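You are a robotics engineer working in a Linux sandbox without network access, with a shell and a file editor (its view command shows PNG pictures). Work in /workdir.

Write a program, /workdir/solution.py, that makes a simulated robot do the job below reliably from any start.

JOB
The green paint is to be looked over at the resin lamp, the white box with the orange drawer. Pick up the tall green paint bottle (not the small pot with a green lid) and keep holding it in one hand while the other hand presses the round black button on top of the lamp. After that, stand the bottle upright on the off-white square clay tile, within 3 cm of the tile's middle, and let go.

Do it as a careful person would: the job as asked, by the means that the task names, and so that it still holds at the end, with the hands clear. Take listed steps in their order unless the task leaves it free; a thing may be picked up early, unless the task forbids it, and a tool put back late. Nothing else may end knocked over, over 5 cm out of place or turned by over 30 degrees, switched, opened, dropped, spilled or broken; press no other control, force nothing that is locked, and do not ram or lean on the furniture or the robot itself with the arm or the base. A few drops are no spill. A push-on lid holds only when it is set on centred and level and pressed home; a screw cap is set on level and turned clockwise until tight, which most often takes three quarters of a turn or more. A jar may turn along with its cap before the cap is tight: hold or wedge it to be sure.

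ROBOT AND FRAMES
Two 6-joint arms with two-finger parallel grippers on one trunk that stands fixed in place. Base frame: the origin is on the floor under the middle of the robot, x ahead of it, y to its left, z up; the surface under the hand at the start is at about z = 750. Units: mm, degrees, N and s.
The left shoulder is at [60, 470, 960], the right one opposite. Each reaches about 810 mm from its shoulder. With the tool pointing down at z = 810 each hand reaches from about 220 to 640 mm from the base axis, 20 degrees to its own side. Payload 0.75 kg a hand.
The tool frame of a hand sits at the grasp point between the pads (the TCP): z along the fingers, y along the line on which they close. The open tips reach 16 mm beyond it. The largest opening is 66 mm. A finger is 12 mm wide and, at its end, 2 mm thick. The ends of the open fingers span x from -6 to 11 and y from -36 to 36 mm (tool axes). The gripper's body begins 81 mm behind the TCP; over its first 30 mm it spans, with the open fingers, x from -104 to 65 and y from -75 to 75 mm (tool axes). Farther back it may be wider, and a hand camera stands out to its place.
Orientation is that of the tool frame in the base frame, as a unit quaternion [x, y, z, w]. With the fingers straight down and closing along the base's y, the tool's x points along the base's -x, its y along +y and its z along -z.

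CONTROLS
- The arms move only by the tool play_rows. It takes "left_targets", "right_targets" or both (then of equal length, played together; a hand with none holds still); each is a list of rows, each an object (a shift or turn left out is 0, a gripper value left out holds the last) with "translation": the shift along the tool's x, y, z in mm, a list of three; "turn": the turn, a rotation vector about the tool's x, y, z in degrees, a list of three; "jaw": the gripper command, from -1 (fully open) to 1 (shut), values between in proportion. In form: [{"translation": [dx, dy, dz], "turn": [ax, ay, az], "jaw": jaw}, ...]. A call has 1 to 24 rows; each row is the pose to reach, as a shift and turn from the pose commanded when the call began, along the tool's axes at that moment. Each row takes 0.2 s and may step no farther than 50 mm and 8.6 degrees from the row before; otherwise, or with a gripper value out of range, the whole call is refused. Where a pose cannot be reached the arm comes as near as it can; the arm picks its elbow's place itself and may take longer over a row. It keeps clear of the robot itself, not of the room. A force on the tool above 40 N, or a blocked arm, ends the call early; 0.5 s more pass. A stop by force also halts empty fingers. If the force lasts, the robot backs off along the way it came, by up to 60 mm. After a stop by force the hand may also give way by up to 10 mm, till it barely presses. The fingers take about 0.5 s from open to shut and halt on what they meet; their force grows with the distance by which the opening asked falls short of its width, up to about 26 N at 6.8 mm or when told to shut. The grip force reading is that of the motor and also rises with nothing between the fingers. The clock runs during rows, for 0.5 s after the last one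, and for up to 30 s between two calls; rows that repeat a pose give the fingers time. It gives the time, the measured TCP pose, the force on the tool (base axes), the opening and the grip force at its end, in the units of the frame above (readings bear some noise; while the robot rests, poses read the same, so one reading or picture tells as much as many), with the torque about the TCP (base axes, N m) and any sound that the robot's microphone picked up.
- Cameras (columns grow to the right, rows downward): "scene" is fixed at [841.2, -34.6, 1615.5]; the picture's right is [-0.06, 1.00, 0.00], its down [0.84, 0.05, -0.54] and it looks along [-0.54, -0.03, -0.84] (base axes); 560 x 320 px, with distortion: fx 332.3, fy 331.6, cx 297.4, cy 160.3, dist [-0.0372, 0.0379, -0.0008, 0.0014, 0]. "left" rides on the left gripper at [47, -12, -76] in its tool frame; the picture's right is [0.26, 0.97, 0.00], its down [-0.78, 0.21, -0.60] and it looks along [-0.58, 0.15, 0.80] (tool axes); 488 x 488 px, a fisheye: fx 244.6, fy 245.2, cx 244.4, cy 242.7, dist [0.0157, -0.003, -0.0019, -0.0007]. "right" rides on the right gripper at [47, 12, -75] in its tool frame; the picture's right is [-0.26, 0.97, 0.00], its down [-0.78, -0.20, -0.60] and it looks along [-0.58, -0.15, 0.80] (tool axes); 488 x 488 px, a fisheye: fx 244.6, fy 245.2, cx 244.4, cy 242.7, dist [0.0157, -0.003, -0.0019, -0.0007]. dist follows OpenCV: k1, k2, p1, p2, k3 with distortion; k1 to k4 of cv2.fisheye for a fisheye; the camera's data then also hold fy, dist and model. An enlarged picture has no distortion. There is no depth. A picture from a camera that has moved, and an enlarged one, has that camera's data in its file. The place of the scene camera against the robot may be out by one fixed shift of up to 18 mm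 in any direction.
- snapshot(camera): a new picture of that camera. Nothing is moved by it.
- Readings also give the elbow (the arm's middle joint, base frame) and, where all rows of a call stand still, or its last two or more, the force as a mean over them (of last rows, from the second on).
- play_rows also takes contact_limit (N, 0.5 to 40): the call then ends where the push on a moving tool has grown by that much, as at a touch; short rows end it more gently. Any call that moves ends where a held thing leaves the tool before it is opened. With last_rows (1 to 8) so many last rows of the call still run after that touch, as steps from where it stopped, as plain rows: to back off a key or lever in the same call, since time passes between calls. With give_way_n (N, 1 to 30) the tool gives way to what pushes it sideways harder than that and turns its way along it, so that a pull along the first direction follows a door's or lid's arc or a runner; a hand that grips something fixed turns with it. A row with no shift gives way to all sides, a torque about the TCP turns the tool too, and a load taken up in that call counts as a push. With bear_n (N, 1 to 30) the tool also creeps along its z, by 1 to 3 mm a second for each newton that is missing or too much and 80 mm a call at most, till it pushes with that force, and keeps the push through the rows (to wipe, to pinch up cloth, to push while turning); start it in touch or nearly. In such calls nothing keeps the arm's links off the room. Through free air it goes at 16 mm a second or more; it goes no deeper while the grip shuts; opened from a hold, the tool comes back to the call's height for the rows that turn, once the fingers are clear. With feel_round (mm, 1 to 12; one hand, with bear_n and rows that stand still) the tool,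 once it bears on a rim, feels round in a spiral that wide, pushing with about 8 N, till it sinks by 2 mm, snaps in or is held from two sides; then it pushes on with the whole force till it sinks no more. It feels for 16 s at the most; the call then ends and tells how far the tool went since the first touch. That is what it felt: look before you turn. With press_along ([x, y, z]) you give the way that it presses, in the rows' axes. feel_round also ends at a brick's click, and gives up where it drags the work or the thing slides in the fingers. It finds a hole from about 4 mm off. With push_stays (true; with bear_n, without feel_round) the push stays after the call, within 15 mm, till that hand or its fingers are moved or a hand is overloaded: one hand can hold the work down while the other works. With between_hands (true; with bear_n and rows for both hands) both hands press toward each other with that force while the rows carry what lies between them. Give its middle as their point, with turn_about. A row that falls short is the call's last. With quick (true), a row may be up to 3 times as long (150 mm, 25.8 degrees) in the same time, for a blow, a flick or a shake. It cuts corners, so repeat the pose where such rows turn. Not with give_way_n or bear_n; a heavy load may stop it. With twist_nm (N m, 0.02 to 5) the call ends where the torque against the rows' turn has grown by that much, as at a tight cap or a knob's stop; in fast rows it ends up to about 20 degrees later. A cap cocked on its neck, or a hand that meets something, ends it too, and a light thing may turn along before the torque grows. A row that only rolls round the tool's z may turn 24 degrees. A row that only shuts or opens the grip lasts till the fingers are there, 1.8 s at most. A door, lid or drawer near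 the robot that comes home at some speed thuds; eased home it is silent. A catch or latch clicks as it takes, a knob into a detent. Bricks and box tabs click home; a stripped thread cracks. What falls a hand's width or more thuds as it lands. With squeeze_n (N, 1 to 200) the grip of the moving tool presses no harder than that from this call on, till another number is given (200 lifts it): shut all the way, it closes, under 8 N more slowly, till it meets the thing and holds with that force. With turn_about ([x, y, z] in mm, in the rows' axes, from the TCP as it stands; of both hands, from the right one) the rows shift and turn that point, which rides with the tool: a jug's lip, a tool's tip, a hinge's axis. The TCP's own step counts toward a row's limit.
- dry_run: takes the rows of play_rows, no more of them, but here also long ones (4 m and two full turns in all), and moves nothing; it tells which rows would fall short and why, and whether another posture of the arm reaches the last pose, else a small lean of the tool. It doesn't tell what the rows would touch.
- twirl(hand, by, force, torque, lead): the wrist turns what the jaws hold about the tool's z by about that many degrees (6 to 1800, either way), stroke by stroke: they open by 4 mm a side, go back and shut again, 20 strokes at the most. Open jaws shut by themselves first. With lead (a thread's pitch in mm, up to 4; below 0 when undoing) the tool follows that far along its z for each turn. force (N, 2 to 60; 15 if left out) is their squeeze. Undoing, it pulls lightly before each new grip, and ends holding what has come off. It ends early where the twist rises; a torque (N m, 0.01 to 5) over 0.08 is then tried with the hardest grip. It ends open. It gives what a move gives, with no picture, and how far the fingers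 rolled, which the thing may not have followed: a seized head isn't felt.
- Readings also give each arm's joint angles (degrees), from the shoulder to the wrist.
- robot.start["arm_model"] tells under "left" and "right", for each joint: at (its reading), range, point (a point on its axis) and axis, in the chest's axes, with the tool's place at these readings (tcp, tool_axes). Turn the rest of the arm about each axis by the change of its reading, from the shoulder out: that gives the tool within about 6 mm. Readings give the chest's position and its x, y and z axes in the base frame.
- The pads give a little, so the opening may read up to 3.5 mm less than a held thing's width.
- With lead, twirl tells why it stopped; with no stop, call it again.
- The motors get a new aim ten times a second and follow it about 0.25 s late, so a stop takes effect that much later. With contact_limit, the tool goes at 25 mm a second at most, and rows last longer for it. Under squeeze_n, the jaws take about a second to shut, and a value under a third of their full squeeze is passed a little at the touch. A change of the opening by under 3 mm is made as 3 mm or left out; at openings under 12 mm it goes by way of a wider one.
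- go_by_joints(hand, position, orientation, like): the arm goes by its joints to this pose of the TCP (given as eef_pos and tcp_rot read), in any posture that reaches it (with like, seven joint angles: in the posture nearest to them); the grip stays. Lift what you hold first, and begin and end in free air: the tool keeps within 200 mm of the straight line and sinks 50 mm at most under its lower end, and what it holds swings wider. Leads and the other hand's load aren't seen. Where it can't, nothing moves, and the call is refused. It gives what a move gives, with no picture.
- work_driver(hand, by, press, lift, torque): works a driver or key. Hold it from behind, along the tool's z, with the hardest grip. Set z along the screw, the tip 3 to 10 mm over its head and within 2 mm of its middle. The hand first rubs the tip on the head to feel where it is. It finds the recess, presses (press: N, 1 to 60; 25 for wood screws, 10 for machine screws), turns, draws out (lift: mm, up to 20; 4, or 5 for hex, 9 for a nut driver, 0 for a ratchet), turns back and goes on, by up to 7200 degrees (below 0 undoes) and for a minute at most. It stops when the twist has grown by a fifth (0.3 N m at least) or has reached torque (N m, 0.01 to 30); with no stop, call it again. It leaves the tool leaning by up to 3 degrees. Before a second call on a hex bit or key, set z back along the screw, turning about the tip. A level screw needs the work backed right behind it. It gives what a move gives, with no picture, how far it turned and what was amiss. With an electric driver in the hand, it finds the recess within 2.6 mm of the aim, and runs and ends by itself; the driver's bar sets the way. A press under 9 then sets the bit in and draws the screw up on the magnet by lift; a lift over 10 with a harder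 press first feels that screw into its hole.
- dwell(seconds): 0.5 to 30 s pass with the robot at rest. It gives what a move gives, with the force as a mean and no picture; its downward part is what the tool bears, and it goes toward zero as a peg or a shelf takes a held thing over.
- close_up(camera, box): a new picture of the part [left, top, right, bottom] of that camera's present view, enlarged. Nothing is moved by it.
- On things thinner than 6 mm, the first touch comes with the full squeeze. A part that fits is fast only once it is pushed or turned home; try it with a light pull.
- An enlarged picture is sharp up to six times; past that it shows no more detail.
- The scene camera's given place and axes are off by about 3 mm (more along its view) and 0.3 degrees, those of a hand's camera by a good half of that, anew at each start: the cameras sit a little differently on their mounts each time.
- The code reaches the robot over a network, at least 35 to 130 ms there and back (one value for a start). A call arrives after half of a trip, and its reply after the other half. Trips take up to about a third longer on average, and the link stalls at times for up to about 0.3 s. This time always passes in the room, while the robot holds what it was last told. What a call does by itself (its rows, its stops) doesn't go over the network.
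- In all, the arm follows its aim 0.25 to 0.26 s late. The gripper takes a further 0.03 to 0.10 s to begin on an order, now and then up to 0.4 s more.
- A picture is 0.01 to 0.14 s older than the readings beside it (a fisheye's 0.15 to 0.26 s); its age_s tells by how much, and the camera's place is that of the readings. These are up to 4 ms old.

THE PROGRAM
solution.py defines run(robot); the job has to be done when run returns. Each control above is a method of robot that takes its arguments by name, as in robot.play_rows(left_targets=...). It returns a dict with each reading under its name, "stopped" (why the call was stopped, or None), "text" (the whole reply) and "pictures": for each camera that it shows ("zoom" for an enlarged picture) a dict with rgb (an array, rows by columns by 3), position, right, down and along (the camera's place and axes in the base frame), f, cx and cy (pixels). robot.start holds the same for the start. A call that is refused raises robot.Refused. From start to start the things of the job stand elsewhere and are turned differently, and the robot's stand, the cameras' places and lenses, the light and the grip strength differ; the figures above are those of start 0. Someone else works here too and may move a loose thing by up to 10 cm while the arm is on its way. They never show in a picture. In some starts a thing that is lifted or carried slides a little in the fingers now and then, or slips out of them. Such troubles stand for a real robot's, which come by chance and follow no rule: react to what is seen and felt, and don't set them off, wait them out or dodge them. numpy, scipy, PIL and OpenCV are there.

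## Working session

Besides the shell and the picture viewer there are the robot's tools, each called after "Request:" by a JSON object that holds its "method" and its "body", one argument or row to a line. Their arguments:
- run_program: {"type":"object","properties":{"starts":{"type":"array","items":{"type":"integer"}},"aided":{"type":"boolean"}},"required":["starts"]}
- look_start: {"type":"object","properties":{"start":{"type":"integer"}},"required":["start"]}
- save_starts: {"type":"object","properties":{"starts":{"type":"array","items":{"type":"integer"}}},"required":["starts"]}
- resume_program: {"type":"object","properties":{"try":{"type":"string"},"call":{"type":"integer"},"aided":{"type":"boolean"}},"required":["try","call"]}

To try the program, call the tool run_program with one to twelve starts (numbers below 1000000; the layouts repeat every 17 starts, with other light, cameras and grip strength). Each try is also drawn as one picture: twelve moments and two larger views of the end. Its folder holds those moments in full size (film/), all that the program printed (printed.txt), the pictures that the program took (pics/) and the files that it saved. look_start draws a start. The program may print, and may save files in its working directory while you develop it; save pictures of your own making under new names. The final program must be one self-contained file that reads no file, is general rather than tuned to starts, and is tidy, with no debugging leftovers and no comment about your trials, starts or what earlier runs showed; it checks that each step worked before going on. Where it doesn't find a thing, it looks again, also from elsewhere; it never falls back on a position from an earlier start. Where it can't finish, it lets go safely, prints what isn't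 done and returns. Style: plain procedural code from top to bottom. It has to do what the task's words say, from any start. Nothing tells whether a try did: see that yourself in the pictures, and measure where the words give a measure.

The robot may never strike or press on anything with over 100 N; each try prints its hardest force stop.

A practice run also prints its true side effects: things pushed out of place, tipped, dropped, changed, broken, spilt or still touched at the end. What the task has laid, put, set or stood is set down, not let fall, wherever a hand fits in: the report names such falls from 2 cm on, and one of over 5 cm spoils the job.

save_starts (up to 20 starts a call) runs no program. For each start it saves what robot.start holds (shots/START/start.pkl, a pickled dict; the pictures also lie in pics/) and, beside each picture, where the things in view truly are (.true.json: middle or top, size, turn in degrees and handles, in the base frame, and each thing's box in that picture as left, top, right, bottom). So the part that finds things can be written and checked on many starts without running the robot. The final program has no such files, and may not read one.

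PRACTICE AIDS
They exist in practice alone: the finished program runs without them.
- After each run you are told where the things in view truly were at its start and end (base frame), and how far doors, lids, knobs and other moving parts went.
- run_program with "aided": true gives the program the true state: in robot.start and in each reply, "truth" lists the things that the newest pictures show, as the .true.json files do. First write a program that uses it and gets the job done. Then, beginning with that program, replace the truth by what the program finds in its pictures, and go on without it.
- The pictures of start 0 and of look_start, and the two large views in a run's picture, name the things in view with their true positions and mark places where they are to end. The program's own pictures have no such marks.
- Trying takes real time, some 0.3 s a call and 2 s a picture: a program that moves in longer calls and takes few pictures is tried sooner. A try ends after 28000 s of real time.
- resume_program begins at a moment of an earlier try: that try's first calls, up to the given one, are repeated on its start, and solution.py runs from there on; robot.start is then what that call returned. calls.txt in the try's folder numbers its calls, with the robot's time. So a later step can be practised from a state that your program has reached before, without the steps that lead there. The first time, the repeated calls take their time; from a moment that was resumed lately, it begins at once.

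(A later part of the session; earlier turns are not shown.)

Request:
{"method": "run_program", "body": {
  "starts": [5001,5002,5003,5004,5005,5006,5007,5008,5009,5010,5011,5012]
}}

```text
start 5001: the program ran to its end; ended at 81 s after 65 calls; force stops 0; side effects: none; picture: runs/045_start5001/film.png
truly, at the start (base frame, mm): acrylic paint bottle middle [376.0, -130.0, 799.0], turned 0.0 degrees; resin lamp button middle [685.0, -130.0, 843.0], slid to -0.0 (shut 0.0, open 2.0); dry clay tile middle [394.0, 61.0, 754.0], turned -36.0 degrees; lid middle [376.0, -130.0, 846.0], turned 0.0 degrees; clay disc middle [511.0, 71.0, 754.0], turned -90.0 degrees; clay disc middle [510.0, 141.0, 754.0], turned -90.0 degrees; rinsing cup middle [575.0, 22.0, 788.0], turned -90.0 degrees; yellow clay ball middle [616.0, 100.0, 763.0]; clay roller crank middle [616.0, -443.0, 874.0], turned to 0.0 degrees (shut 0.0, open 360.0); back roller middle [644.0, -395.0, 855.0], turned to 0.0 degrees (shut 0.0, open 360.0); pink polymer clay slab middle [510.0, -220.0, 754.0], turned -84.0 degrees; green paint pot lid middle [699.0, 119.0, 779.0], turned -90.0 degrees; green paint pot middle [699.0, 119.0, 765.0], turned -90.0 degrees; resin lamp drawer middle [683.0, -80.0, 774.0], slid to 0.0 (shut 0.0, open 100.0); resin pot lid middle [722.0, 59.0, 779.0], turned -90.0 degrees; sponge middle [635.0, -215.0, 766.0]
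truly, at the end (base frame, mm): acrylic paint bottle middle [398.0, 59.0, 807.0], turned 18.0 degrees; resin lamp button middle [685.0, -130.0, 843.0], slid to -0.0 (shut 0.0, open 2.0); dry clay tile middle [394.0, 61.0, 754.0], turned -36.0 degrees; lid middle [397.0, 59.0, 854.0], turned 18.0 degrees; clay disc middle [510.0, 141.0, 754.0], turned -90.0 degrees; clay disc middle [511.0, 71.0, 754.0], turned -90.0 degrees; rinsing cup middle [575.0, 22.0, 788.0], turned -90.0 degrees; yellow clay ball middle [616.0, 100.0, 763.0]; clay roller crank middle [616.0, -443.0, 874.0], turned to 0.0 degrees (shut 0.0, open 360.0); back roller middle [644.0, -395.0, 855.0], turned to 0.0 degrees (shut 0.0, open 360.0); green paint pot lid middle [699.0, 119.0, 779.0], turned -90.0 degrees; red paint pot lid middle [688.0, 242.0, 779.0], turned -90.0 degrees; green paint pot middle [699.0, 119.0, 765.0], turned -90.0 degrees; red paint pot middle [688.0, 242.0, 765.0], turned -90.0 degrees; ribbed modelling tool middle [562.0, 424.0, 754.0], turned -160.0 degrees; blue paint pot lid middle [728.0, 188.0, 779.0], turned -90.0 degrees
truly, parts that move: resin lamp button slides from 0 (shut) to 2 (open) mm: -0 at the start, -0 to 1.5 on the way, -0 at the end; clay roller crank turns from 0 (shut) to 360 (open) degrees: 0 at the start, 0 to 0 on the way, 0 at the end; back roller turns from 0 (shut) to 360 (open) degrees: 0 at the start, 0 to 0 on the way, 0 at the end; resin lamp drawer slides from 0 (shut) to 100 (open) mm: 0 at the start, 0 to 0 on the way, 0 at the end
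Done.

start 5002: the program ran to its end; ended at 108 s after 89 calls; force stops 0; side effects: none; picture: runs/045_start5002/film.png
truly, at the start (base frame, mm): acrylic paint bottle middle [355.0, -69.0, 799.0], turned -1.0 degrees; resin lamp button middle [685.0, -130.0, 843.0], slid to -0.0 (shut 0.0, open 2.0); dry clay tile middle [408.0, 52.0, 754.0], turned 49.0 degrees; lid middle [355.0, -69.0, 846.0], turned -1.0 degrees; clay disc middle [511.0, 70.0, 754.0], turned -90.0 degrees; clay disc middle [510.0, 140.0, 754.0], turned -90.0 degrees; rinsing cup middle [575.0, 22.0, 788.0], turned -90.0 degrees; yellow clay ball middle [616.0, 100.0, 763.0]; green paint pot lid middle [699.0, 119.0, 779.0], turned -90.0 degrees; pink polymer clay slab middle [510.0, -220.0, 754.0], turned -84.0 degrees; green paint pot middle [699.0, 119.0, 765.0], turned -90.0 degrees; red paint pot lid middle [688.0, 242.0, 779.0], turned -90.0 degrees; resin pot lid middle [722.0, 59.0, 779.0], turned -90.0 degrees; resin lamp drawer middle [683.0, -80.0, 774.0], slid to 0.0 (shut 0.0, open 100.0); red paint pot middle [688.0, 242.0, 765.0], turned -90.0 degrees; resin pot middle [722.0, 59.0, 765.0], turned -90.0 degrees
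truly, at the end (base frame, mm): acrylic paint bottle middle [413.0, 47.0, 807.0], turned 8.0 degrees; resin lamp button middle [685.0, -130.0, 843.0], slid to -0.0 (shut 0.0, open 2.0); dry clay tile middle [408.0, 52.0, 754.0], turned 50.0 degrees; lid middle [413.0, 47.0, 854.0], turned 8.0 degrees; clay disc middle [511.0, 70.0, 754.0], turned -90.0 degrees; clay disc middle [510.0, 140.0, 754.0], turned -90.0 degrees; rinsing cup middle [575.0, 22.0, 788.0], turned -90.0 degrees; yellow clay ball middle [616.0, 100.0, 763.0]; clay roller crank middle [616.0, -443.0, 874.0], turned to 0.0 degrees (shut 0.0, open 360.0); green paint pot lid middle [699.0, 119.0, 779.0], turned -90.0 degrees; green paint pot middle [699.0, 119.0, 765.0], turned -90.0 degrees; resin pot lid middle [722.0, 59.0, 779.0], turned -90.0 degrees; red paint pot lid middle [688.0, 242.0, 779.0], turned -90.0 degrees; resin lamp drawer middle [683.0, -80.0, 774.0], slid to 0.0 (shut 0.0, open 100.0); resin pot middle [722.0, 59.0, 765.0], turned -90.0 degrees; red paint pot middle [688.0, 242.0, 765.0], turned -90.0 degrees
truly, parts that move: resin lamp button slides from 0 (shut) to 2 (open) mm: -0 at the start, -0 to 1.5 on the way, -0 at the end; resin lamp drawer slides from 0 (shut) to 100 (open) mm: 0 at the start, 0 to 0 on the way, 0 at the end; clay roller crank turns from 0 (shut) to 360 (open) degrees: 0 at the start, 0 to 0 on the way, 0 at the end
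Done.

start 5003: the program ran to its end; ended at 83 s after 69 calls; force stops 0; side effects: none; picture: runs/045_start5003/film.png
truly, at the start (base frame, mm): acrylic paint bottle middle [366.0, 28.0, 799.0], turned 67.0 degrees; resin lamp button middle [635.0, -80.0, 843.0], slid to -0.0 (shut 0.0, open 2.0); dry clay tile middle [266.0, -49.0, 754.0], turned -144.0 degrees; lid middle [366.0, 28.0, 846.0], turned 67.0 degrees; pink polymer clay slab middle [460.0, -170.0, 754.0], turned -84.0 degrees; clay roller crank middle [566.0, -393.0, 874.0], turned to 0.0 degrees (shut 0.0, open 360.0); back roller middle [594.0, -345.0, 855.0], turned to 0.0 degrees (shut 0.0, open 360.0); clay disc middle [461.0, 120.0, 754.0], turned -90.0 degrees; sponge middle [585.0, -165.0, 766.0]; clay disc middle [460.0, 190.0, 754.0], turned -90.0 degrees; rinsing cup middle [525.0, 72.0, 788.0], turned -90.0 degrees; yellow clay ball middle [566.0, 150.0, 763.0]; resin lamp drawer middle [633.0, -30.0, 774.0], slid to 0.0 (shut 0.0, open 100.0); resin lamp middle [670.0, -30.0, 795.0], turned -90.0 degrees
truly, at the end (base frame, mm): acrylic paint bottle middle [273.0, -59.0, 807.0], turned 50.0 degrees; resin lamp button middle [635.0, -80.0, 843.0], slid to -0.0 (shut 0.0, open 2.0); dry clay tile middle [266.0, -50.0, 754.0], turned -144.0 degrees; lid middle [273.0, -59.0, 854.0], turned 50.0 degrees; clay disc middle [461.0, 120.0, 754.0], turned -90.0 degrees; rinsing cup middle [525.0, 72.0, 788.0], turned -90.0 degrees; clay roller crank middle [566.0, -393.0, 874.0], turned to 0.0 degrees (shut 0.0, open 360.0); clay disc middle [460.0, 190.0, 754.0], turned -90.0 degrees; pink polymer clay slab middle [460.0, -170.0, 754.0], turned -84.0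 degrees; back roller middle [594.0, -345.0, 855.0], turned to 0.0 degrees (shut 0.0, open 360.0); yellow clay ball middle [566.0, 150.0, 763.0]; resin lamp drawer middle [633.0, -30.0, 774.0], slid to 0.0 (shut 0.0, open 100.0); sponge middle [585.0, -165.0, 766.0]; resin lamp middle [670.0, -30.0, 795.0], turned -90.0 degrees; green paint pot lid middle [649.0, 169.0, 779.0], turned -90.0 degrees; resin pot lid middle [672.0, 109.0, 779.0], turned -90.0 degrees
truly, parts that move: resin lamp button slides from 0 (shut) to 2 (open) mm: -0 at the start, -0 to 1.5 on the way, -0 at the end; clay roller crank turns from 0 (shut) to 360 (open) degrees: 0 at the start, 0 to 0 on the way, 0 at the end; back roller turns from 0 (shut) to 360 (open) degrees: 0 at the start, 0 to 0 on the way, 0 at the end; resin lamp drawer slides from 0 (shut) to 100 (open) mm: 0 at the start, 0 to 0 on the way, 0 at the end
Done.

start 5004: the program ran to its end; ended at 85 s after 69 calls; force stops 0; side effects: none; picture: runs/045_start5004/film.png
truly, at the start (base frame, mm): acrylic paint bottle middle [361.0, -162.0, 799.0], turned -8.0 degrees; resin lamp button middle [635.0, -130.0, 843.0], slid to -0.0 (shut 0.0, open 2.0); dry clay tile middle [279.0, -69.0, 754.0], turned -128.0 degrees; lid middle [361.0, -162.0, 846.0], turned -8.0 degrees; pink polymer clay slab middle [460.0, -220.0, 754.0], turned -84.0 degrees; clay roller crank middle [566.0, -443.0, 874.0], turned to 0.0 degrees (shut 0.0, open 360.0); clay disc middle [461.0, 70.0, 754.0], turned -90.0 degrees; back roller middle [594.0, -395.0, 855.0], turned to 0.0 degrees (shut 0.0, open 360.0); rinsing cup middle [525.0, 22.0, 788.0], turned -90.0 degrees; clay disc middle [460.0, 140.0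, 754.0], turned -90.0 degrees; sponge middle [585.0, -215.0, 766.0]; yellow clay ball middle [566.0, 100.0, 763.0]
truly, at the end (base frame, mm): acrylic paint bottle middle [275.0, -77.0, 807.0], turned -24.0 degrees; resin lamp button middle [636.0, -130.0, 843.0], slid to -0.0 (shut 0.0, open 2.0); dry clay tile middle [279.0, -69.0, 754.0], turned -128.0 degrees; lid middle [274.0, -77.0, 854.0], turned -24.0 degrees; clay disc middle [461.0, 70.0, 754.0], turned -90.0 degrees; clay disc middle [460.0, 140.0, 754.0], turned -90.0 degrees; rinsing cup middle [525.0, 22.0, 788.0], turned -90.0 degrees; clay roller crank middle [566.0, -443.0, 874.0], turned to 0.0 degrees (shut 0.0, open 360.0); back roller middle [594.0, -395.0, 855.0], turned to 0.0 degrees (shut 0.0, open 360.0); yellow clay ball middle [566.0, 100.0, 763.0]; pink polymer clay slab middle [460.0, -220.0, 754.0], turned -84.0 degrees; resin lamp drawer middle [633.0, -80.0, 774.0], slid to 0.0 (shut 0.0, open 100.0); green paint pot lid middle [649.0, 119.0, 779.0], turned -90.0 degrees; green paint pot middle [649.0, 119.0, 765.0], turned -90.0 degrees; sponge middle [585.0, -215.0, 766.0]; resin pot lid middle [672.0, 59.0, 779.0], turned -90.0 degrees
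truly, parts that move: resin lamp button slides from 0 (shut) to 2 (open) mm: -0 at the start, -0 to 1.5 on the way, -0 at the end; clay roller crank turns from 0 (shut) to 360 (open) degrees: 0 at the start, 0 to 0 on the way, 0 at the end; back roller turns from 0 (shut) to 360 (open) degrees: 0 at the start, 0 to 0 on the way, 0 at the end; resin lamp drawer slides from 0 (shut) to 100 (open) mm: 0 at the start, 0 to 0 on the way, 0 at the end
Done.

start 5005: the program ran to its end; ended at 82 s after 66 calls; force stops 0; side effects: none; picture: runs/045_start5005/film.png
truly, at the start (base frame, mm): acrylic paint bottle middle [417.0, 25.0, 799.0], turned -4.0 degrees; resin lamp button middle [685.0, -130.0, 843.0], slid to -0.0 (shut 0.0, open 2.0); dry clay tile middle [309.0, 113.0, 754.0], turned 77.0 degrees; lid middle [417.0, 25.0, 846.0], turned -4.0 degrees; pink polymer clay slab middle [510.0, -220.0, 754.0], turned -84.0 degrees; clay disc middle [510.0, 141.0, 754.0], turned -90.0 degrees; rinsing cup middle [575.0, 22.0, 788.0], turned -90.0 degrees; clay disc middle [511.0, 71.0, 754.0], turned -90.0 degrees; sponge middle [635.0, -215.0, 766.0]; yellow clay ball middle [616.0, 100.0, 763.0]; resin lamp drawer middle [683.0, -80.0, 774.0], slid to 0.0 (shut 0.0, open 100.0); resin lamp middle [720.0, -80.0, 795.0], turned -90.0 degrees
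truly, at the end (base frame, mm): acrylic paint bottle middle [310.0, 109.0, 807.0], turned -9.0 degrees; resin lamp button middle [685.0, -130.0, 843.0], slid to -0.0 (shut 0.0, open 2.0); dry clay tile middle [309.0, 113.0, 754.0], turned 77.0 degrees; lid middle [310.0, 109.0, 854.0], turned -9.0 degrees; clay disc middle [510.0, 141.0, 754.0], turned -90.0 degrees; clay disc middle [511.0, 71.0, 754.0], turned -90.0 degrees; clay roller crank middle [616.0, -443.0, 874.0], turned to 0.0 degrees (shut 0.0, open 360.0); back roller middle [644.0, -395.0, 855.0], turned to 0.0 degrees (shut 0.0, open 360.0); rinsing cup middle [575.0, 22.0, 788.0], turned -90.0 degrees; yellow clay ball middle [616.0, 100.0, 763.0]; ribbed modelling tool middle [562.0, 424.0, 754.0], turned -160.0 degrees; pink polymer clay slab middle [510.0, -220.0, 754.0], turned -84.0 degrees; red paint pot lid middle [688.0, 242.0, 779.0], turned -90.0 degrees; red paint pot middle [688.0, 242.0, 765.0], turned -90.0 degrees
truly, parts that move: resin lamp button slides from 0 (shut) to 2 (open) mm: -0 at the start, -0 to 1.5 on the way, -0 at the end; resin lamp drawer slides from 0 (shut) to 100 (open) mm: 0 at the start, 0 to 0 on the way, 0 at the end; clay roller crank turns from 0 (shut) to 360 (open) degrees: 0 at the start, 0 to 0 on the way, 0 at the end; back roller turns from 0 (shut) to 360 (open) degrees: 0 at the start, 0 to 0 on the way, 0 at the end
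Done.

start 5006: the program ran to its end; ended at 115 s after 91 calls; force stops 0; side effects: none; picture: runs/045_start5006/film.png
truly, at the start (base frame, mm): acrylic paint bottle middle [311.0, -121.0, 799.0], turned -22.0 degrees; resin lamp button middle [685.0, -180.0, 843.0], slid to -0.0 (shut 0.0, open 2.0); dry clay tile middle [411.0, 10.0, 754.0], turned 38.0 degrees; lid middle [311.0, -121.0, 846.0], turned -22.0 degrees; clay disc middle [511.0, 21.0, 754.0], turned -90.0 degrees; clay disc middle [510.0, 91.0, 754.0], turned -90.0 degrees; rinsing cup middle [575.0, -28.0, 788.0], turned -90.0 degrees; yellow clay ball middle [616.0, 50.0, 763.0]; green paint pot lid middle [699.0, 69.0, 779.0], turned -90.0 degrees; pink polymer clay slab middle [510.0, -270.0, 754.0], turned -84.0 degrees; green paint pot middle [699.0, 69.0, 765.0], turned -90.0 degrees; red paint pot lid middle [688.0, 192.0, 779.0], turned -90.0 degrees; resin pot lid middle [722.0, 9.0, 779.0], turned -90.0 degrees; resin lamp drawer middle [683.0, -130.0, 774.0], slid to 0.0 (shut 0.0, open 100.0)
truly, at the end (base frame, mm): acrylic paint bottle middle [417.0, 6.0, 807.0], turned 118.0 degrees; resin lamp button middle [685.0, -180.0, 843.0], slid to -0.0 (shut 0.0, open 2.0); dry clay tile middle [411.0, 10.0, 754.0], turned 38.0 degrees; lid middle [417.0, 6.0, 854.0], turned 118.0 degrees; clay disc middle [510.0, 91.0, 754.0], turned -90.0 degrees; clay disc middle [511.0, 21.0, 754.0], turned -90.0 degrees; rinsing cup middle [575.0, -28.0, 788.0], turned -90.0 degrees; yellow clay ball middle [616.0, 50.0, 763.0]; clay roller crank middle [616.0, -493.0, 874.0], turned to 0.0 degrees (shut 0.0, open 360.0); red paint pot lid middle [688.0, 192.0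, 779.0], turned -90.0 degrees; ribbed modelling tool middle [562.0, 374.0, 754.0], turned -160.0 degrees; green paint pot lid middle [699.0, 69.0, 779.0], turned -90.0 degrees; red paint pot middle [688.0, 192.0, 765.0], turned -90.0 degrees; back roller middle [644.0, -445.0, 855.0], turned to 0.0 degrees (shut 0.0, open 360.0); green paint pot middle [699.0, 69.0, 765.0], turned -90.0 degrees; blue paint pot lid middle [728.0, 138.0, 779.0], turned -90.0 degrees
truly, parts that move: resin lamp button slides from 0 (shut) to 2 (open) mm: -0 at the start, -0 to 1.5 on the way, -0 at the end; resin lamp drawer slides from 0 (shut) to 100 (open) mm: 0 at the start, 0 to 0 on the way, 0 at the end; clay roller crank turns from 0 (shut) to 360 (open) degrees: 0 at the start, 0 to 0 on the way, 0 at the end; back roller turns from 0 (shut) to 360 (open) degrees: 0 at the start, 0 to 0 on the way, 0 at the end
Done.

start 5007: the program ran to its end; ended at 84 s after 67 calls; force stops 0; side effects: none; picture: runs/045_start5007/film.png
truly, at the start (base frame, mm): acrylic paint bottle middle [306.0, -25.0, 799.0], turned 126.0 degrees; resin lamp button middle [685.0, -130.0, 843.0], slid to -0.0 (shut 0.0, open 2.0); dry clay tile middle [252.0, 74.0, 754.0], turned 63.0 degrees; lid middle [306.0, -25.0, 846.0], turned 126.0 degrees; clay disc middle [511.0, 70.0, 754.0], turned -90.0 degrees; clay disc middle [510.0, 140.0, 754.0], turned -90.0 degrees; rinsing cup middle [575.0, 22.0, 788.0], turned -90.0 degrees; pink polymer clay slab middle [510.0, -220.0, 754.0], turned -84.0 degrees; yellow clay ball middle [616.0, 100.0, 763.0]; green paint pot lid middle [699.0, 119.0, 779.0], turned -90.0 degrees; sponge middle [635.0, -215.0, 766.0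]; green paint pot middle [699.0, 119.0, 765.0], turned -90.0 degrees; red paint pot lid middle [688.0, 242.0, 779.0], turned -90.0 degrees; resin pot lid middle [722.0, 59.0, 779.0], turned -90.0 degrees; red paint pot middle [688.0, 242.0, 765.0], turned -90.0 degrees; back roller middle [644.0, -395.0, 855.0], turned to 0.0 degrees (shut 0.0, open 360.0)
truly, at the end (base frame, mm): acrylic paint bottle middle [254.0, 67.0, 807.0], turned 103.0 degrees; resin lamp button middle [685.0, -130.0, 843.0], slid to -0.0 (shut 0.0, open 2.0); dry clay tile middle [252.0, 74.0, 754.0], turned 63.0 degrees; lid middle [254.0, 67.0, 854.0], turned 103.0 degrees; clay disc middle [510.0, 140.0, 754.0], turned -90.0 degrees; clay disc middle [511.0, 70.0, 754.0], turned -90.0 degrees; clay roller crank middle [616.0, -443.0, 874.0], turned to 0.0 degrees (shut 0.0, open 360.0); rinsing cup middle [575.0, 22.0, 788.0], turned -90.0 degrees; back roller middle [644.0, -395.0, 855.0], turned to 0.0 degrees (shut 0.0, open 360.0); yellow clay ball middle [616.0, 100.0, 763.0]; pink polymer clay slab middle [510.0, -220.0, 754.0], turned -84.0 degrees; ribbed modelling tool middle [562.0, 423.0, 754.0], turned -160.0 degrees
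truly, parts that move: resin lamp button slides from 0 (shut) to 2 (open) mm: -0 at the start, -0 to 1.5 on the way, -0 at the end; back roller turns from 0 (shut) to 360 (open) degrees: 0 at the start, 0 to 0 on the way, 0 at the end; clay roller crank turns from 0 (shut) to 360 (open) degrees: 0 at the start, 0 to 0 on the way, 0 at the end; resin lamp drawer slides from 0 (shut) to 100 (open) mm: 0 at the start, 0 to 0 on the way, 0 at the end
Done.

start 5008: the program ran to its end; ended at 80 s after 65 calls; force stops 0; side effects: none; picture: runs/045_start5008/film.png
truly, at the start (base frame, mm): acrylic paint bottle middle [328.0, -152.0, 799.0], turned 150.0 degrees; resin lamp button middle [685.0, -130.0, 843.0], slid to -0.0 (shut 0.0, open 2.0); dry clay tile middle [350.0, -9.0, 754.0], turned -177.0 degrees; lid middle [328.0, -152.0, 846.0], turned 150.0 degrees; clay disc middle [511.0, 71.0, 754.0], turned -90.0 degrees; clay disc middle [510.0, 141.0, 754.0], turned -90.0 degrees; rinsing cup middle [575.0, 22.0, 788.0], turned -90.0 degrees; yellow clay ball middle [616.0, 100.0, 763.0]; pink polymer clay slab middle [510.0, -220.0, 754.0], turned -84.0 degrees; clay roller crank middle [616.0, -443.0, 874.0], turned to 0.0 degrees (shut 0.0, open 360.0); back roller middle [644.0, -395.0, 855.0], turned to 0.0 degrees (shut 0.0, open 360.0); green paint pot lid middle [699.0, 119.0, 779.0], turned -90.0 degrees; sponge middle [635.0, -215.0, 766.0]; green paint pot middle [699.0, 119.0, 765.0], turned -90.0 degrees; resin lamp drawer middle [683.0, -80.0, 774.0], slid to 0.0 (shut 0.0, open 100.0); resin pot lid middle [722.0, 59.0, 779.0], turned -90.0 degrees
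truly, at the end (base frame, mm): acrylic paint bottle middle [353.0, -13.0, 807.0], turned 156.0 degrees; resin lamp button middle [685.0, -130.0, 843.0], slid to -0.0 (shut 0.0, open 2.0); dry clay tile middle [350.0, -9.0, 754.0], turned -176.0 degrees; lid middle [353.0, -13.0, 854.0], turned 156.0 degrees; clay disc middle [511.0, 71.0, 754.0], turned -90.0 degrees; clay disc middle [510.0, 141.0, 754.0], turned -90.0 degrees; rinsing cup middle [575.0, 22.0, 788.0], turned -90.0 degrees; clay roller crank middle [616.0, -443.0, 874.0], turned to 0.0 degrees (shut 0.0, open 360.0); yellow clay ball middle [616.0, 100.0, 763.0]; back roller middle [644.0, -395.0, 855.0], turned to 0.0 degrees (shut 0.0, open 360.0); pink polymer clay slab middle [510.0, -220.0, 754.0], turned -84.0 degrees; green paint pot lid middle [699.0, 119.0, 779.0], turned -90.0 degrees; green paint pot middle [699.0, 119.0, 765.0], turned -90.0 degrees; resin lamp drawer middle [683.0, -80.0, 774.0], slid to 0.0 (shut 0.0, open 100.0); resin pot lid middle [722.0, 59.0, 779.0], turned -90.0 degrees; red paint pot lid middle [688.0, 242.0, 779.0], turned -90.0 degrees
truly, parts that move: resin lamp button slides from 0 (shut) to 2 (open) mm: -0 at the start, -0 to 1.5 on the way, -0 at the end; clay roller crank turns from 0 (shut) to 360 (open) degrees: 0 at the start, 0 to 0 on the way, 0 at the end; back roller turns from 0 (shut) to 360 (open) degrees: 0 at the start, 0 to 0 on the way, 0 at the end; resin lamp drawer slides from 0 (shut) to 100 (open) mm: 0 at the start, 0 to 0 on the way, 0 at the end
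Done.

start 5009: the program ran to its end; ended at 117 s after 88 calls; force stops 0; side effects: none; picture: runs/045_start5009/film.png
truly, at the start (base frame, mm): acrylic paint bottle middle [316.0, -67.0, 799.0], turned 45.0 degrees; resin lamp button middle [685.0, -180.0, 843.0], slid to -0.0 (shut 0.0, open 2.0); dry clay tile middle [369.0, 47.0, 754.0], turned -50.0 degrees; lid middle [316.0, -67.0, 846.0], turned 45.0 degrees; clay disc middle [510.0, 90.0, 754.0], turned -90.0 degrees; clay disc middle [511.0, 20.0, 754.0], turned -90.0 degrees; pink polymer clay slab middle [510.0, -270.0, 754.0], turned -84.0 degrees; rinsing cup middle [575.0, -28.0, 788.0], turned -90.0 degrees; yellow clay ball middle [616.0, 50.0, 763.0]; clay roller crank middle [616.0, -493.0, 874.0], turned to 0.0 degrees (shut 0.0, open 360.0); sponge middle [635.0, -265.0, 766.0]; red paint pot lid middle [688.0, 192.0, 779.0], turned -90.0 degrees; ribbed modelling tool middle [562.0, 373.0, 754.0], turned -160.0 degrees; green paint pot lid middle [699.0, 69.0, 779.0], turned -90.0 degrees
truly, at the end (base frame, mm): acrylic paint bottle middle [371.0, 42.0, 807.0], turned -98.0 degrees; resin lamp button middle [685.0, -180.0, 843.0], slid to -0.0 (shut 0.0, open 2.0); dry clay tile middle [370.0, 47.0, 754.0], turned -50.0 degrees; lid middle [371.0, 42.0, 854.0], turned -98.0 degrees; clay disc middle [510.0, 90.0, 754.0], turned -90.0 degrees; clay disc middle [511.0, 20.0, 754.0], turned -90.0 degrees; rinsing cup middle [575.0, -28.0, 788.0], turned -90.0 degrees; yellow clay ball middle [616.0, 50.0, 763.0]; clay roller crank middle [616.0, -493.0, 874.0], turned to 0.0 degrees (shut 0.0, open 360.0); ribbed modelling tool middle [562.0, 373.0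, 754.0], turned -160.0 degrees; red paint pot lid middle [688.0, 192.0, 779.0], turned -90.0 degrees; red paint pot middle [688.0, 192.0, 765.0], turned -90.0 degrees; pink polymer clay slab middle [510.0, -270.0, 754.0], turned -84.0 degrees; green paint pot lid middle [699.0, 69.0, 779.0], turned -90.0 degrees; green paint pot middle [699.0, 69.0, 765.0], turned -90.0 degrees; yellow paint pot lid middle [715.0, 250.0, 779.0], turned -90.0 degrees
truly, parts that move: resin lamp button slides from 0 (shut) to 2 (open) mm: -0 at the start, -0 to 1.5 on the way, -0 at the end; clay roller crank turns from 0 (shut) to 360 (open) degrees: 0 at the start, 0 to 0 on the way, 0 at the end; resin lamp drawer slides from 0 (shut) to 100 (open) mm: 0 at the start, 0 to 0 on the way, 0 at the end
Done.

start 5010: the program ran to its end; ended at 83 s after 68 calls; force stops 0; side effects: none; picture: runs/045_start5010/film.png
truly, at the start (base frame, mm): acrylic paint bottle middle [314.0, -155.0, 799.0], turned 43.0 degrees; resin lamp button middle [685.0, -130.0, 843.0], slid to -0.0 (shut 0.0, open 2.0); dry clay tile middle [310.0, -26.0, 754.0], turned 18.0 degrees; lid middle [314.0, -155.0, 846.0], turned 43.0 degrees; clay disc middle [511.0, 70.0, 754.0], turned -90.0 degrees; clay disc middle [510.0, 140.0, 754.0], turned -90.0 degrees; rinsing cup middle [575.0, 22.0, 788.0], turned -90.0 degrees; pink polymer clay slab middle [510.0, -220.0, 754.0], turned -84.0 degrees; yellow clay ball middle [616.0, 100.0, 763.0]; clay roller crank middle [616.0, -443.0, 874.0], turned to 0.0 degrees (shut 0.0, open 360.0); back roller middle [644.0, -395.0, 855.0], turned to 0.0 degrees (shut 0.0, open 360.0); sponge middle [635.0, -215.0, 766.0]; green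 paint pot lid middle [699.0, 119.0, 779.0], turned -90.0 degrees; resin lamp drawer middle [683.0, -80.0, 774.0], slid to 0.0 (shut 0.0, open 100.0); green paint pot middle [699.0, 119.0, 765.0], turned -90.0 degrees; resin pot lid middle [722.0, 59.0, 779.0], turned -90.0 degrees
truly, at the end (base frame, mm): acrylic paint bottle middle [306.0, -36.0, 807.0], turned 39.0 degrees; resin lamp button middle [685.0, -130.0, 843.0], slid to -0.0 (shut 0.0, open 2.0); dry clay tile middle [310.0, -26.0, 754.0], turned 18.0 degrees; lid middle [306.0, -36.0, 854.0], turned 39.0 degrees; clay disc middle [511.0, 70.0, 754.0], turned -90.0 degrees; clay disc middle [510.0, 140.0, 754.0], turned -90.0 degrees; rinsing cup middle [575.0, 22.0, 788.0], turned -90.0 degrees; clay roller crank middle [616.0, -443.0, 874.0], turned to 0.0 degrees (shut 0.0, open 360.0); yellow clay ball middle [616.0, 100.0, 763.0]; back roller middle [644.0, -395.0, 855.0], turned to 0.0 degrees (shut 0.0, open 360.0); pink polymer clay slab middle [510.0, -220.0, 754.0], turned -84.0 degrees; green paint pot lid middle [699.0, 119.0, 779.0], turned -90.0 degrees; resin lamp drawer middle [683.0, -80.0, 774.0], slid to 0.0 (shut 0.0, open 100.0); green paint pot middle [699.0, 119.0, 765.0], turned -90.0 degrees; resin pot lid middle [722.0, 59.0, 779.0], turned -90.0 degrees; red paint pot lid middle [688.0, 242.0, 779.0], turned -90.0 degrees
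truly, parts that move: resin lamp button slides from 0 (shut) to 2 (open) mm: -0 at the start, -0 to 1.5 on the way, -0 at the end; clay roller crank turns from 0 (shut) to 360 (open) degrees: 0 at the start, 0 to 0 on the way, 0 at the end; back roller turns from 0 (shut) to 360 (open) degrees: 0 at the start, 0 to 0 on the way, 0 at the end; resin lamp drawer slides from 0 (shut) to 100 (open) mm: 0 at the start, 0 to 0 on the way, 0 at the end
Done.

start 5011: the program ran to its end; ended at 125 s after 93 calls; force stops 0; side effects: none; picture: runs/045_start5011/film.png
truly, at the start (base frame, mm): acrylic paint bottle middle [351.0, -139.0, 799.0], turned -93.0 degrees; resin lamp button middle [685.0, -130.0, 843.0], slid to -0.0 (shut 0.0, open 2.0); dry clay tile middle [241.0, 25.0, 754.0], turned -22.0 degrees; lid middle [351.0, -139.0, 846.0], turned -93.0 degrees; clay disc middle [511.0, 71.0, 754.0], turned -90.0 degrees; clay disc middle [510.0, 141.0, 754.0], turned -90.0 degrees; rinsing cup middle [575.0, 22.0, 788.0], turned -90.0 degrees; pink polymer clay slab middle [510.0, -220.0, 754.0], turned -84.0 degrees
truly, at the end (base frame, mm): acrylic paint bottle middle [244.0, 13.0, 807.0], turned -114.0 degrees; resin lamp button middle [685.0, -130.0, 843.0], slid to -0.0 (shut 0.0, open 2.0); dry clay tile middle [241.0, 25.0, 754.0], turned -22.0 degrees; lid middle [244.0, 12.0, 854.0], turned -114.0 degrees; clay disc middle [511.0, 71.0, 754.0], turned -90.0 degrees; clay disc middle [510.0, 141.0, 754.0], turned -90.0 degrees; clay roller crank middle [616.0, -443.0, 874.0], turned to 0.0 degrees (shut 0.0, open 360.0); rinsing cup middle [575.0, 22.0, 788.0], turned -90.0 degrees; back roller middle [644.0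, -395.0, 855.0], turned to 0.0 degrees (shut 0.0, open 360.0); yellow clay ball middle [616.0, 100.0, 763.0]; pink polymer clay slab middle [510.0, -220.0, 754.0], turned -84.0 degrees
truly, parts that move: resin lamp button slides from 0 (shut) to 2 (open) mm: -0 at the start, -0 to 1.5 on the way, -0 at the end; clay roller crank turns from 0 (shut) to 360 (open) degrees: 0 at the start, 0 to 0 on the way, 0 at the end; back roller turns from 0 (shut) to 360 (open) degrees: 0 at the start, 0 to 0 on the way, 0 at the end; resin lamp drawer slides from 0 (shut) to 100 (open) mm: 0 at the start, 0 to 0 on the way, 0 at the end
Done.

start 5012: the program ran to its end; ended at 78 s after 64 calls; force stops 0; side effects: none; picture: runs/045_start5012/film.png
truly, at the start (base frame, mm): acrylic paint bottle middle [354.0, -176.0, 799.0], turned -165.0 degrees; resin lamp button middle [685.0, -130.0, 843.0], slid to -0.0 (shut 0.0, open 2.0); dry clay tile middle [344.0, 32.0, 754.0], turned 144.0 degrees; lid middle [354.0, -176.0, 846.0], turned -165.0 degrees; clay roller crank middle [616.0, -443.0, 874.0], turned to 0.0 degrees (shut 0.0, open 360.0); clay disc middle [511.0, 71.0, 754.0], turned -90.0 degrees; clay disc middle [510.0, 141.0, 754.0], turned -90.0 degrees; rinsing cup middle [575.0, 22.0, 788.0], turned -90.0 degrees; back roller middle [644.0, -395.0, 855.0], turned to 0.0 degrees (shut 0.0, open 360.0); pink polymer clay slab middle [510.0, -220.0, 754.0], turned -84.0 degrees; yellow clay ball middle [616.0, 100.0, 763.0]; sponge middle [635.0, -215.0, 766.0]; green paint pot lid middle [699.0, 119.0, 779.0], turned -90.0 degrees; resin lamp drawer middle [683.0, -80.0, 774.0], slid to 0.0 (shut 0.0, open 100.0); green paint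 pot middle [699.0, 119.0, 765.0], turned -90.0 degrees
truly, at the end (base frame, mm): acrylic paint bottle middle [347.0, 28.0, 807.0], turned -173.0 degrees; resin lamp button middle [685.0, -130.0, 843.0], slid to -0.0 (shut 0.0, open 2.0); dry clay tile middle [344.0, 32.0, 754.0], turned 144.0 degrees; lid middle [347.0, 27.0, 854.0], turned -173.0 degrees; clay disc middle [510.0, 141.0, 754.0], turned -90.0 degrees; clay disc middle [511.0, 71.0, 754.0], turned -90.0 degrees; rinsing cup middle [575.0, 22.0, 788.0], turned -90.0 degrees; clay roller crank middle [616.0, -443.0, 874.0], turned to 0.0 degrees (shut 0.0, open 360.0); yellow clay ball middle [616.0, 100.0, 763.0]; back roller middle [644.0, -395.0, 855.0], turned to 0.0 degrees (shut 0.0, open 360.0); green paint pot lid middle [699.0, 119.0, 779.0], turned -90.0 degrees; red paint pot lid middle [688.0, 242.0, 779.0], turned -90.0 degrees; green paint pot middle [699.0, 119.0, 765.0], turned -90.0 degrees; red paint pot middle [688.0, 242.0, 765.0], turned -90.0 degrees; pink polymer clay slab middle [510.0, -220.0, 754.0], turned -84.0 degrees; ribbed modelling tool middle [562.0, 424.0, 754.0], turned -160.0 degrees
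truly, parts that move: resin lamp button slides from 0 (shut) to 2 (open) mm: -0 at the start, -0 to 1.5 on the way, -0 at the end; clay roller crank turns from 0 (shut) to 360 (open) degrees: 0 at the start, 0 to 0 on the way, 0 at the end; back roller turns from 0 (shut) to 360 (open) degrees: 0 at the start, 0 to 0 on the way, 0 at the end; resin lamp drawer slides from 0 (shut) to 100 (open) mm: 0 at the start, 0 to 0 on the way, 0 at the end
Done.
```

```bash
cd /workdir && for s in 5002 5006 5009 5011; do ls runs/045_start$s/pics | grep png | sed 's/.png//' | tr '\n' ' '; echo; echo; done; python3 - <<'E'
from PIL import Image
ims=[Image.open(f'/workdir/runs/045_start{s}/film.png').crop((0,0,1280,600)) for s in (5002,5006,5009,5011)]
for k in (0,2):
    o=Image.new('RGB',(1280,1200)); o.paste(ims[k],(0,0)); o.paste(ims[k+1],(0,600)); o.save(f'/tmp/f{k}.png')
E
```

```text
000_left 000_right 000_scene 001_scene 002_zoom 003_scene 004_zoom 005_scene 006_zoom 013_left 015_left 017_left 020_left 025_left 031_right 033_right 035_right 054_scene 055_zoom 056_left 060_left 062_left 063_scene 064_zoom 065_left 068_left 071_left 072_scene 073_zoom 074_left 077_left 080_left 081_scene 082_zoom 083_left 086_left 089_left 091_left 098_left 103_left 

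000_left 000_right 000_scene 001_scene 002_zoom 003_scene 004_zoom 005_scene 006_zoom 013_left 015_left 017_left 020_left 024_left 027_scene 028_zoom 029_scene 036_left 038_left 041_left 043_left 048_left 057_right 060_right 062_right 080_scene 081_zoom 082_left 085_left 088_left 090_left 100_left 105_left 

000_left 000_right 000_scene 001_scene 002_zoom 003_scene 004_zoom 005_scene 006_zoom 013_left 015_left 017_left 020_left 024_left 027_scene 028_zoom 029_scene 036_left 039_left 041_left 043_left 049_left 058_right 060_right 062_right 080_scene 081_zoom 082_left 086_left 088_left 091_left 099_left 104_left 

000_left 000_right 000_scene 001_scene 002_zoom 003_scene 004_zoom 005_scene 006_zoom 013_left 015_left 017_left 020_left 025_left 030_right 033_right 035_right 054_scene 055_zoom 056_left 060_left 063_left 067_left 069_scene 070_zoom 071_zoom 072_zoom 073_left 082_left 085_left 087_left 106_left 110_left 
```

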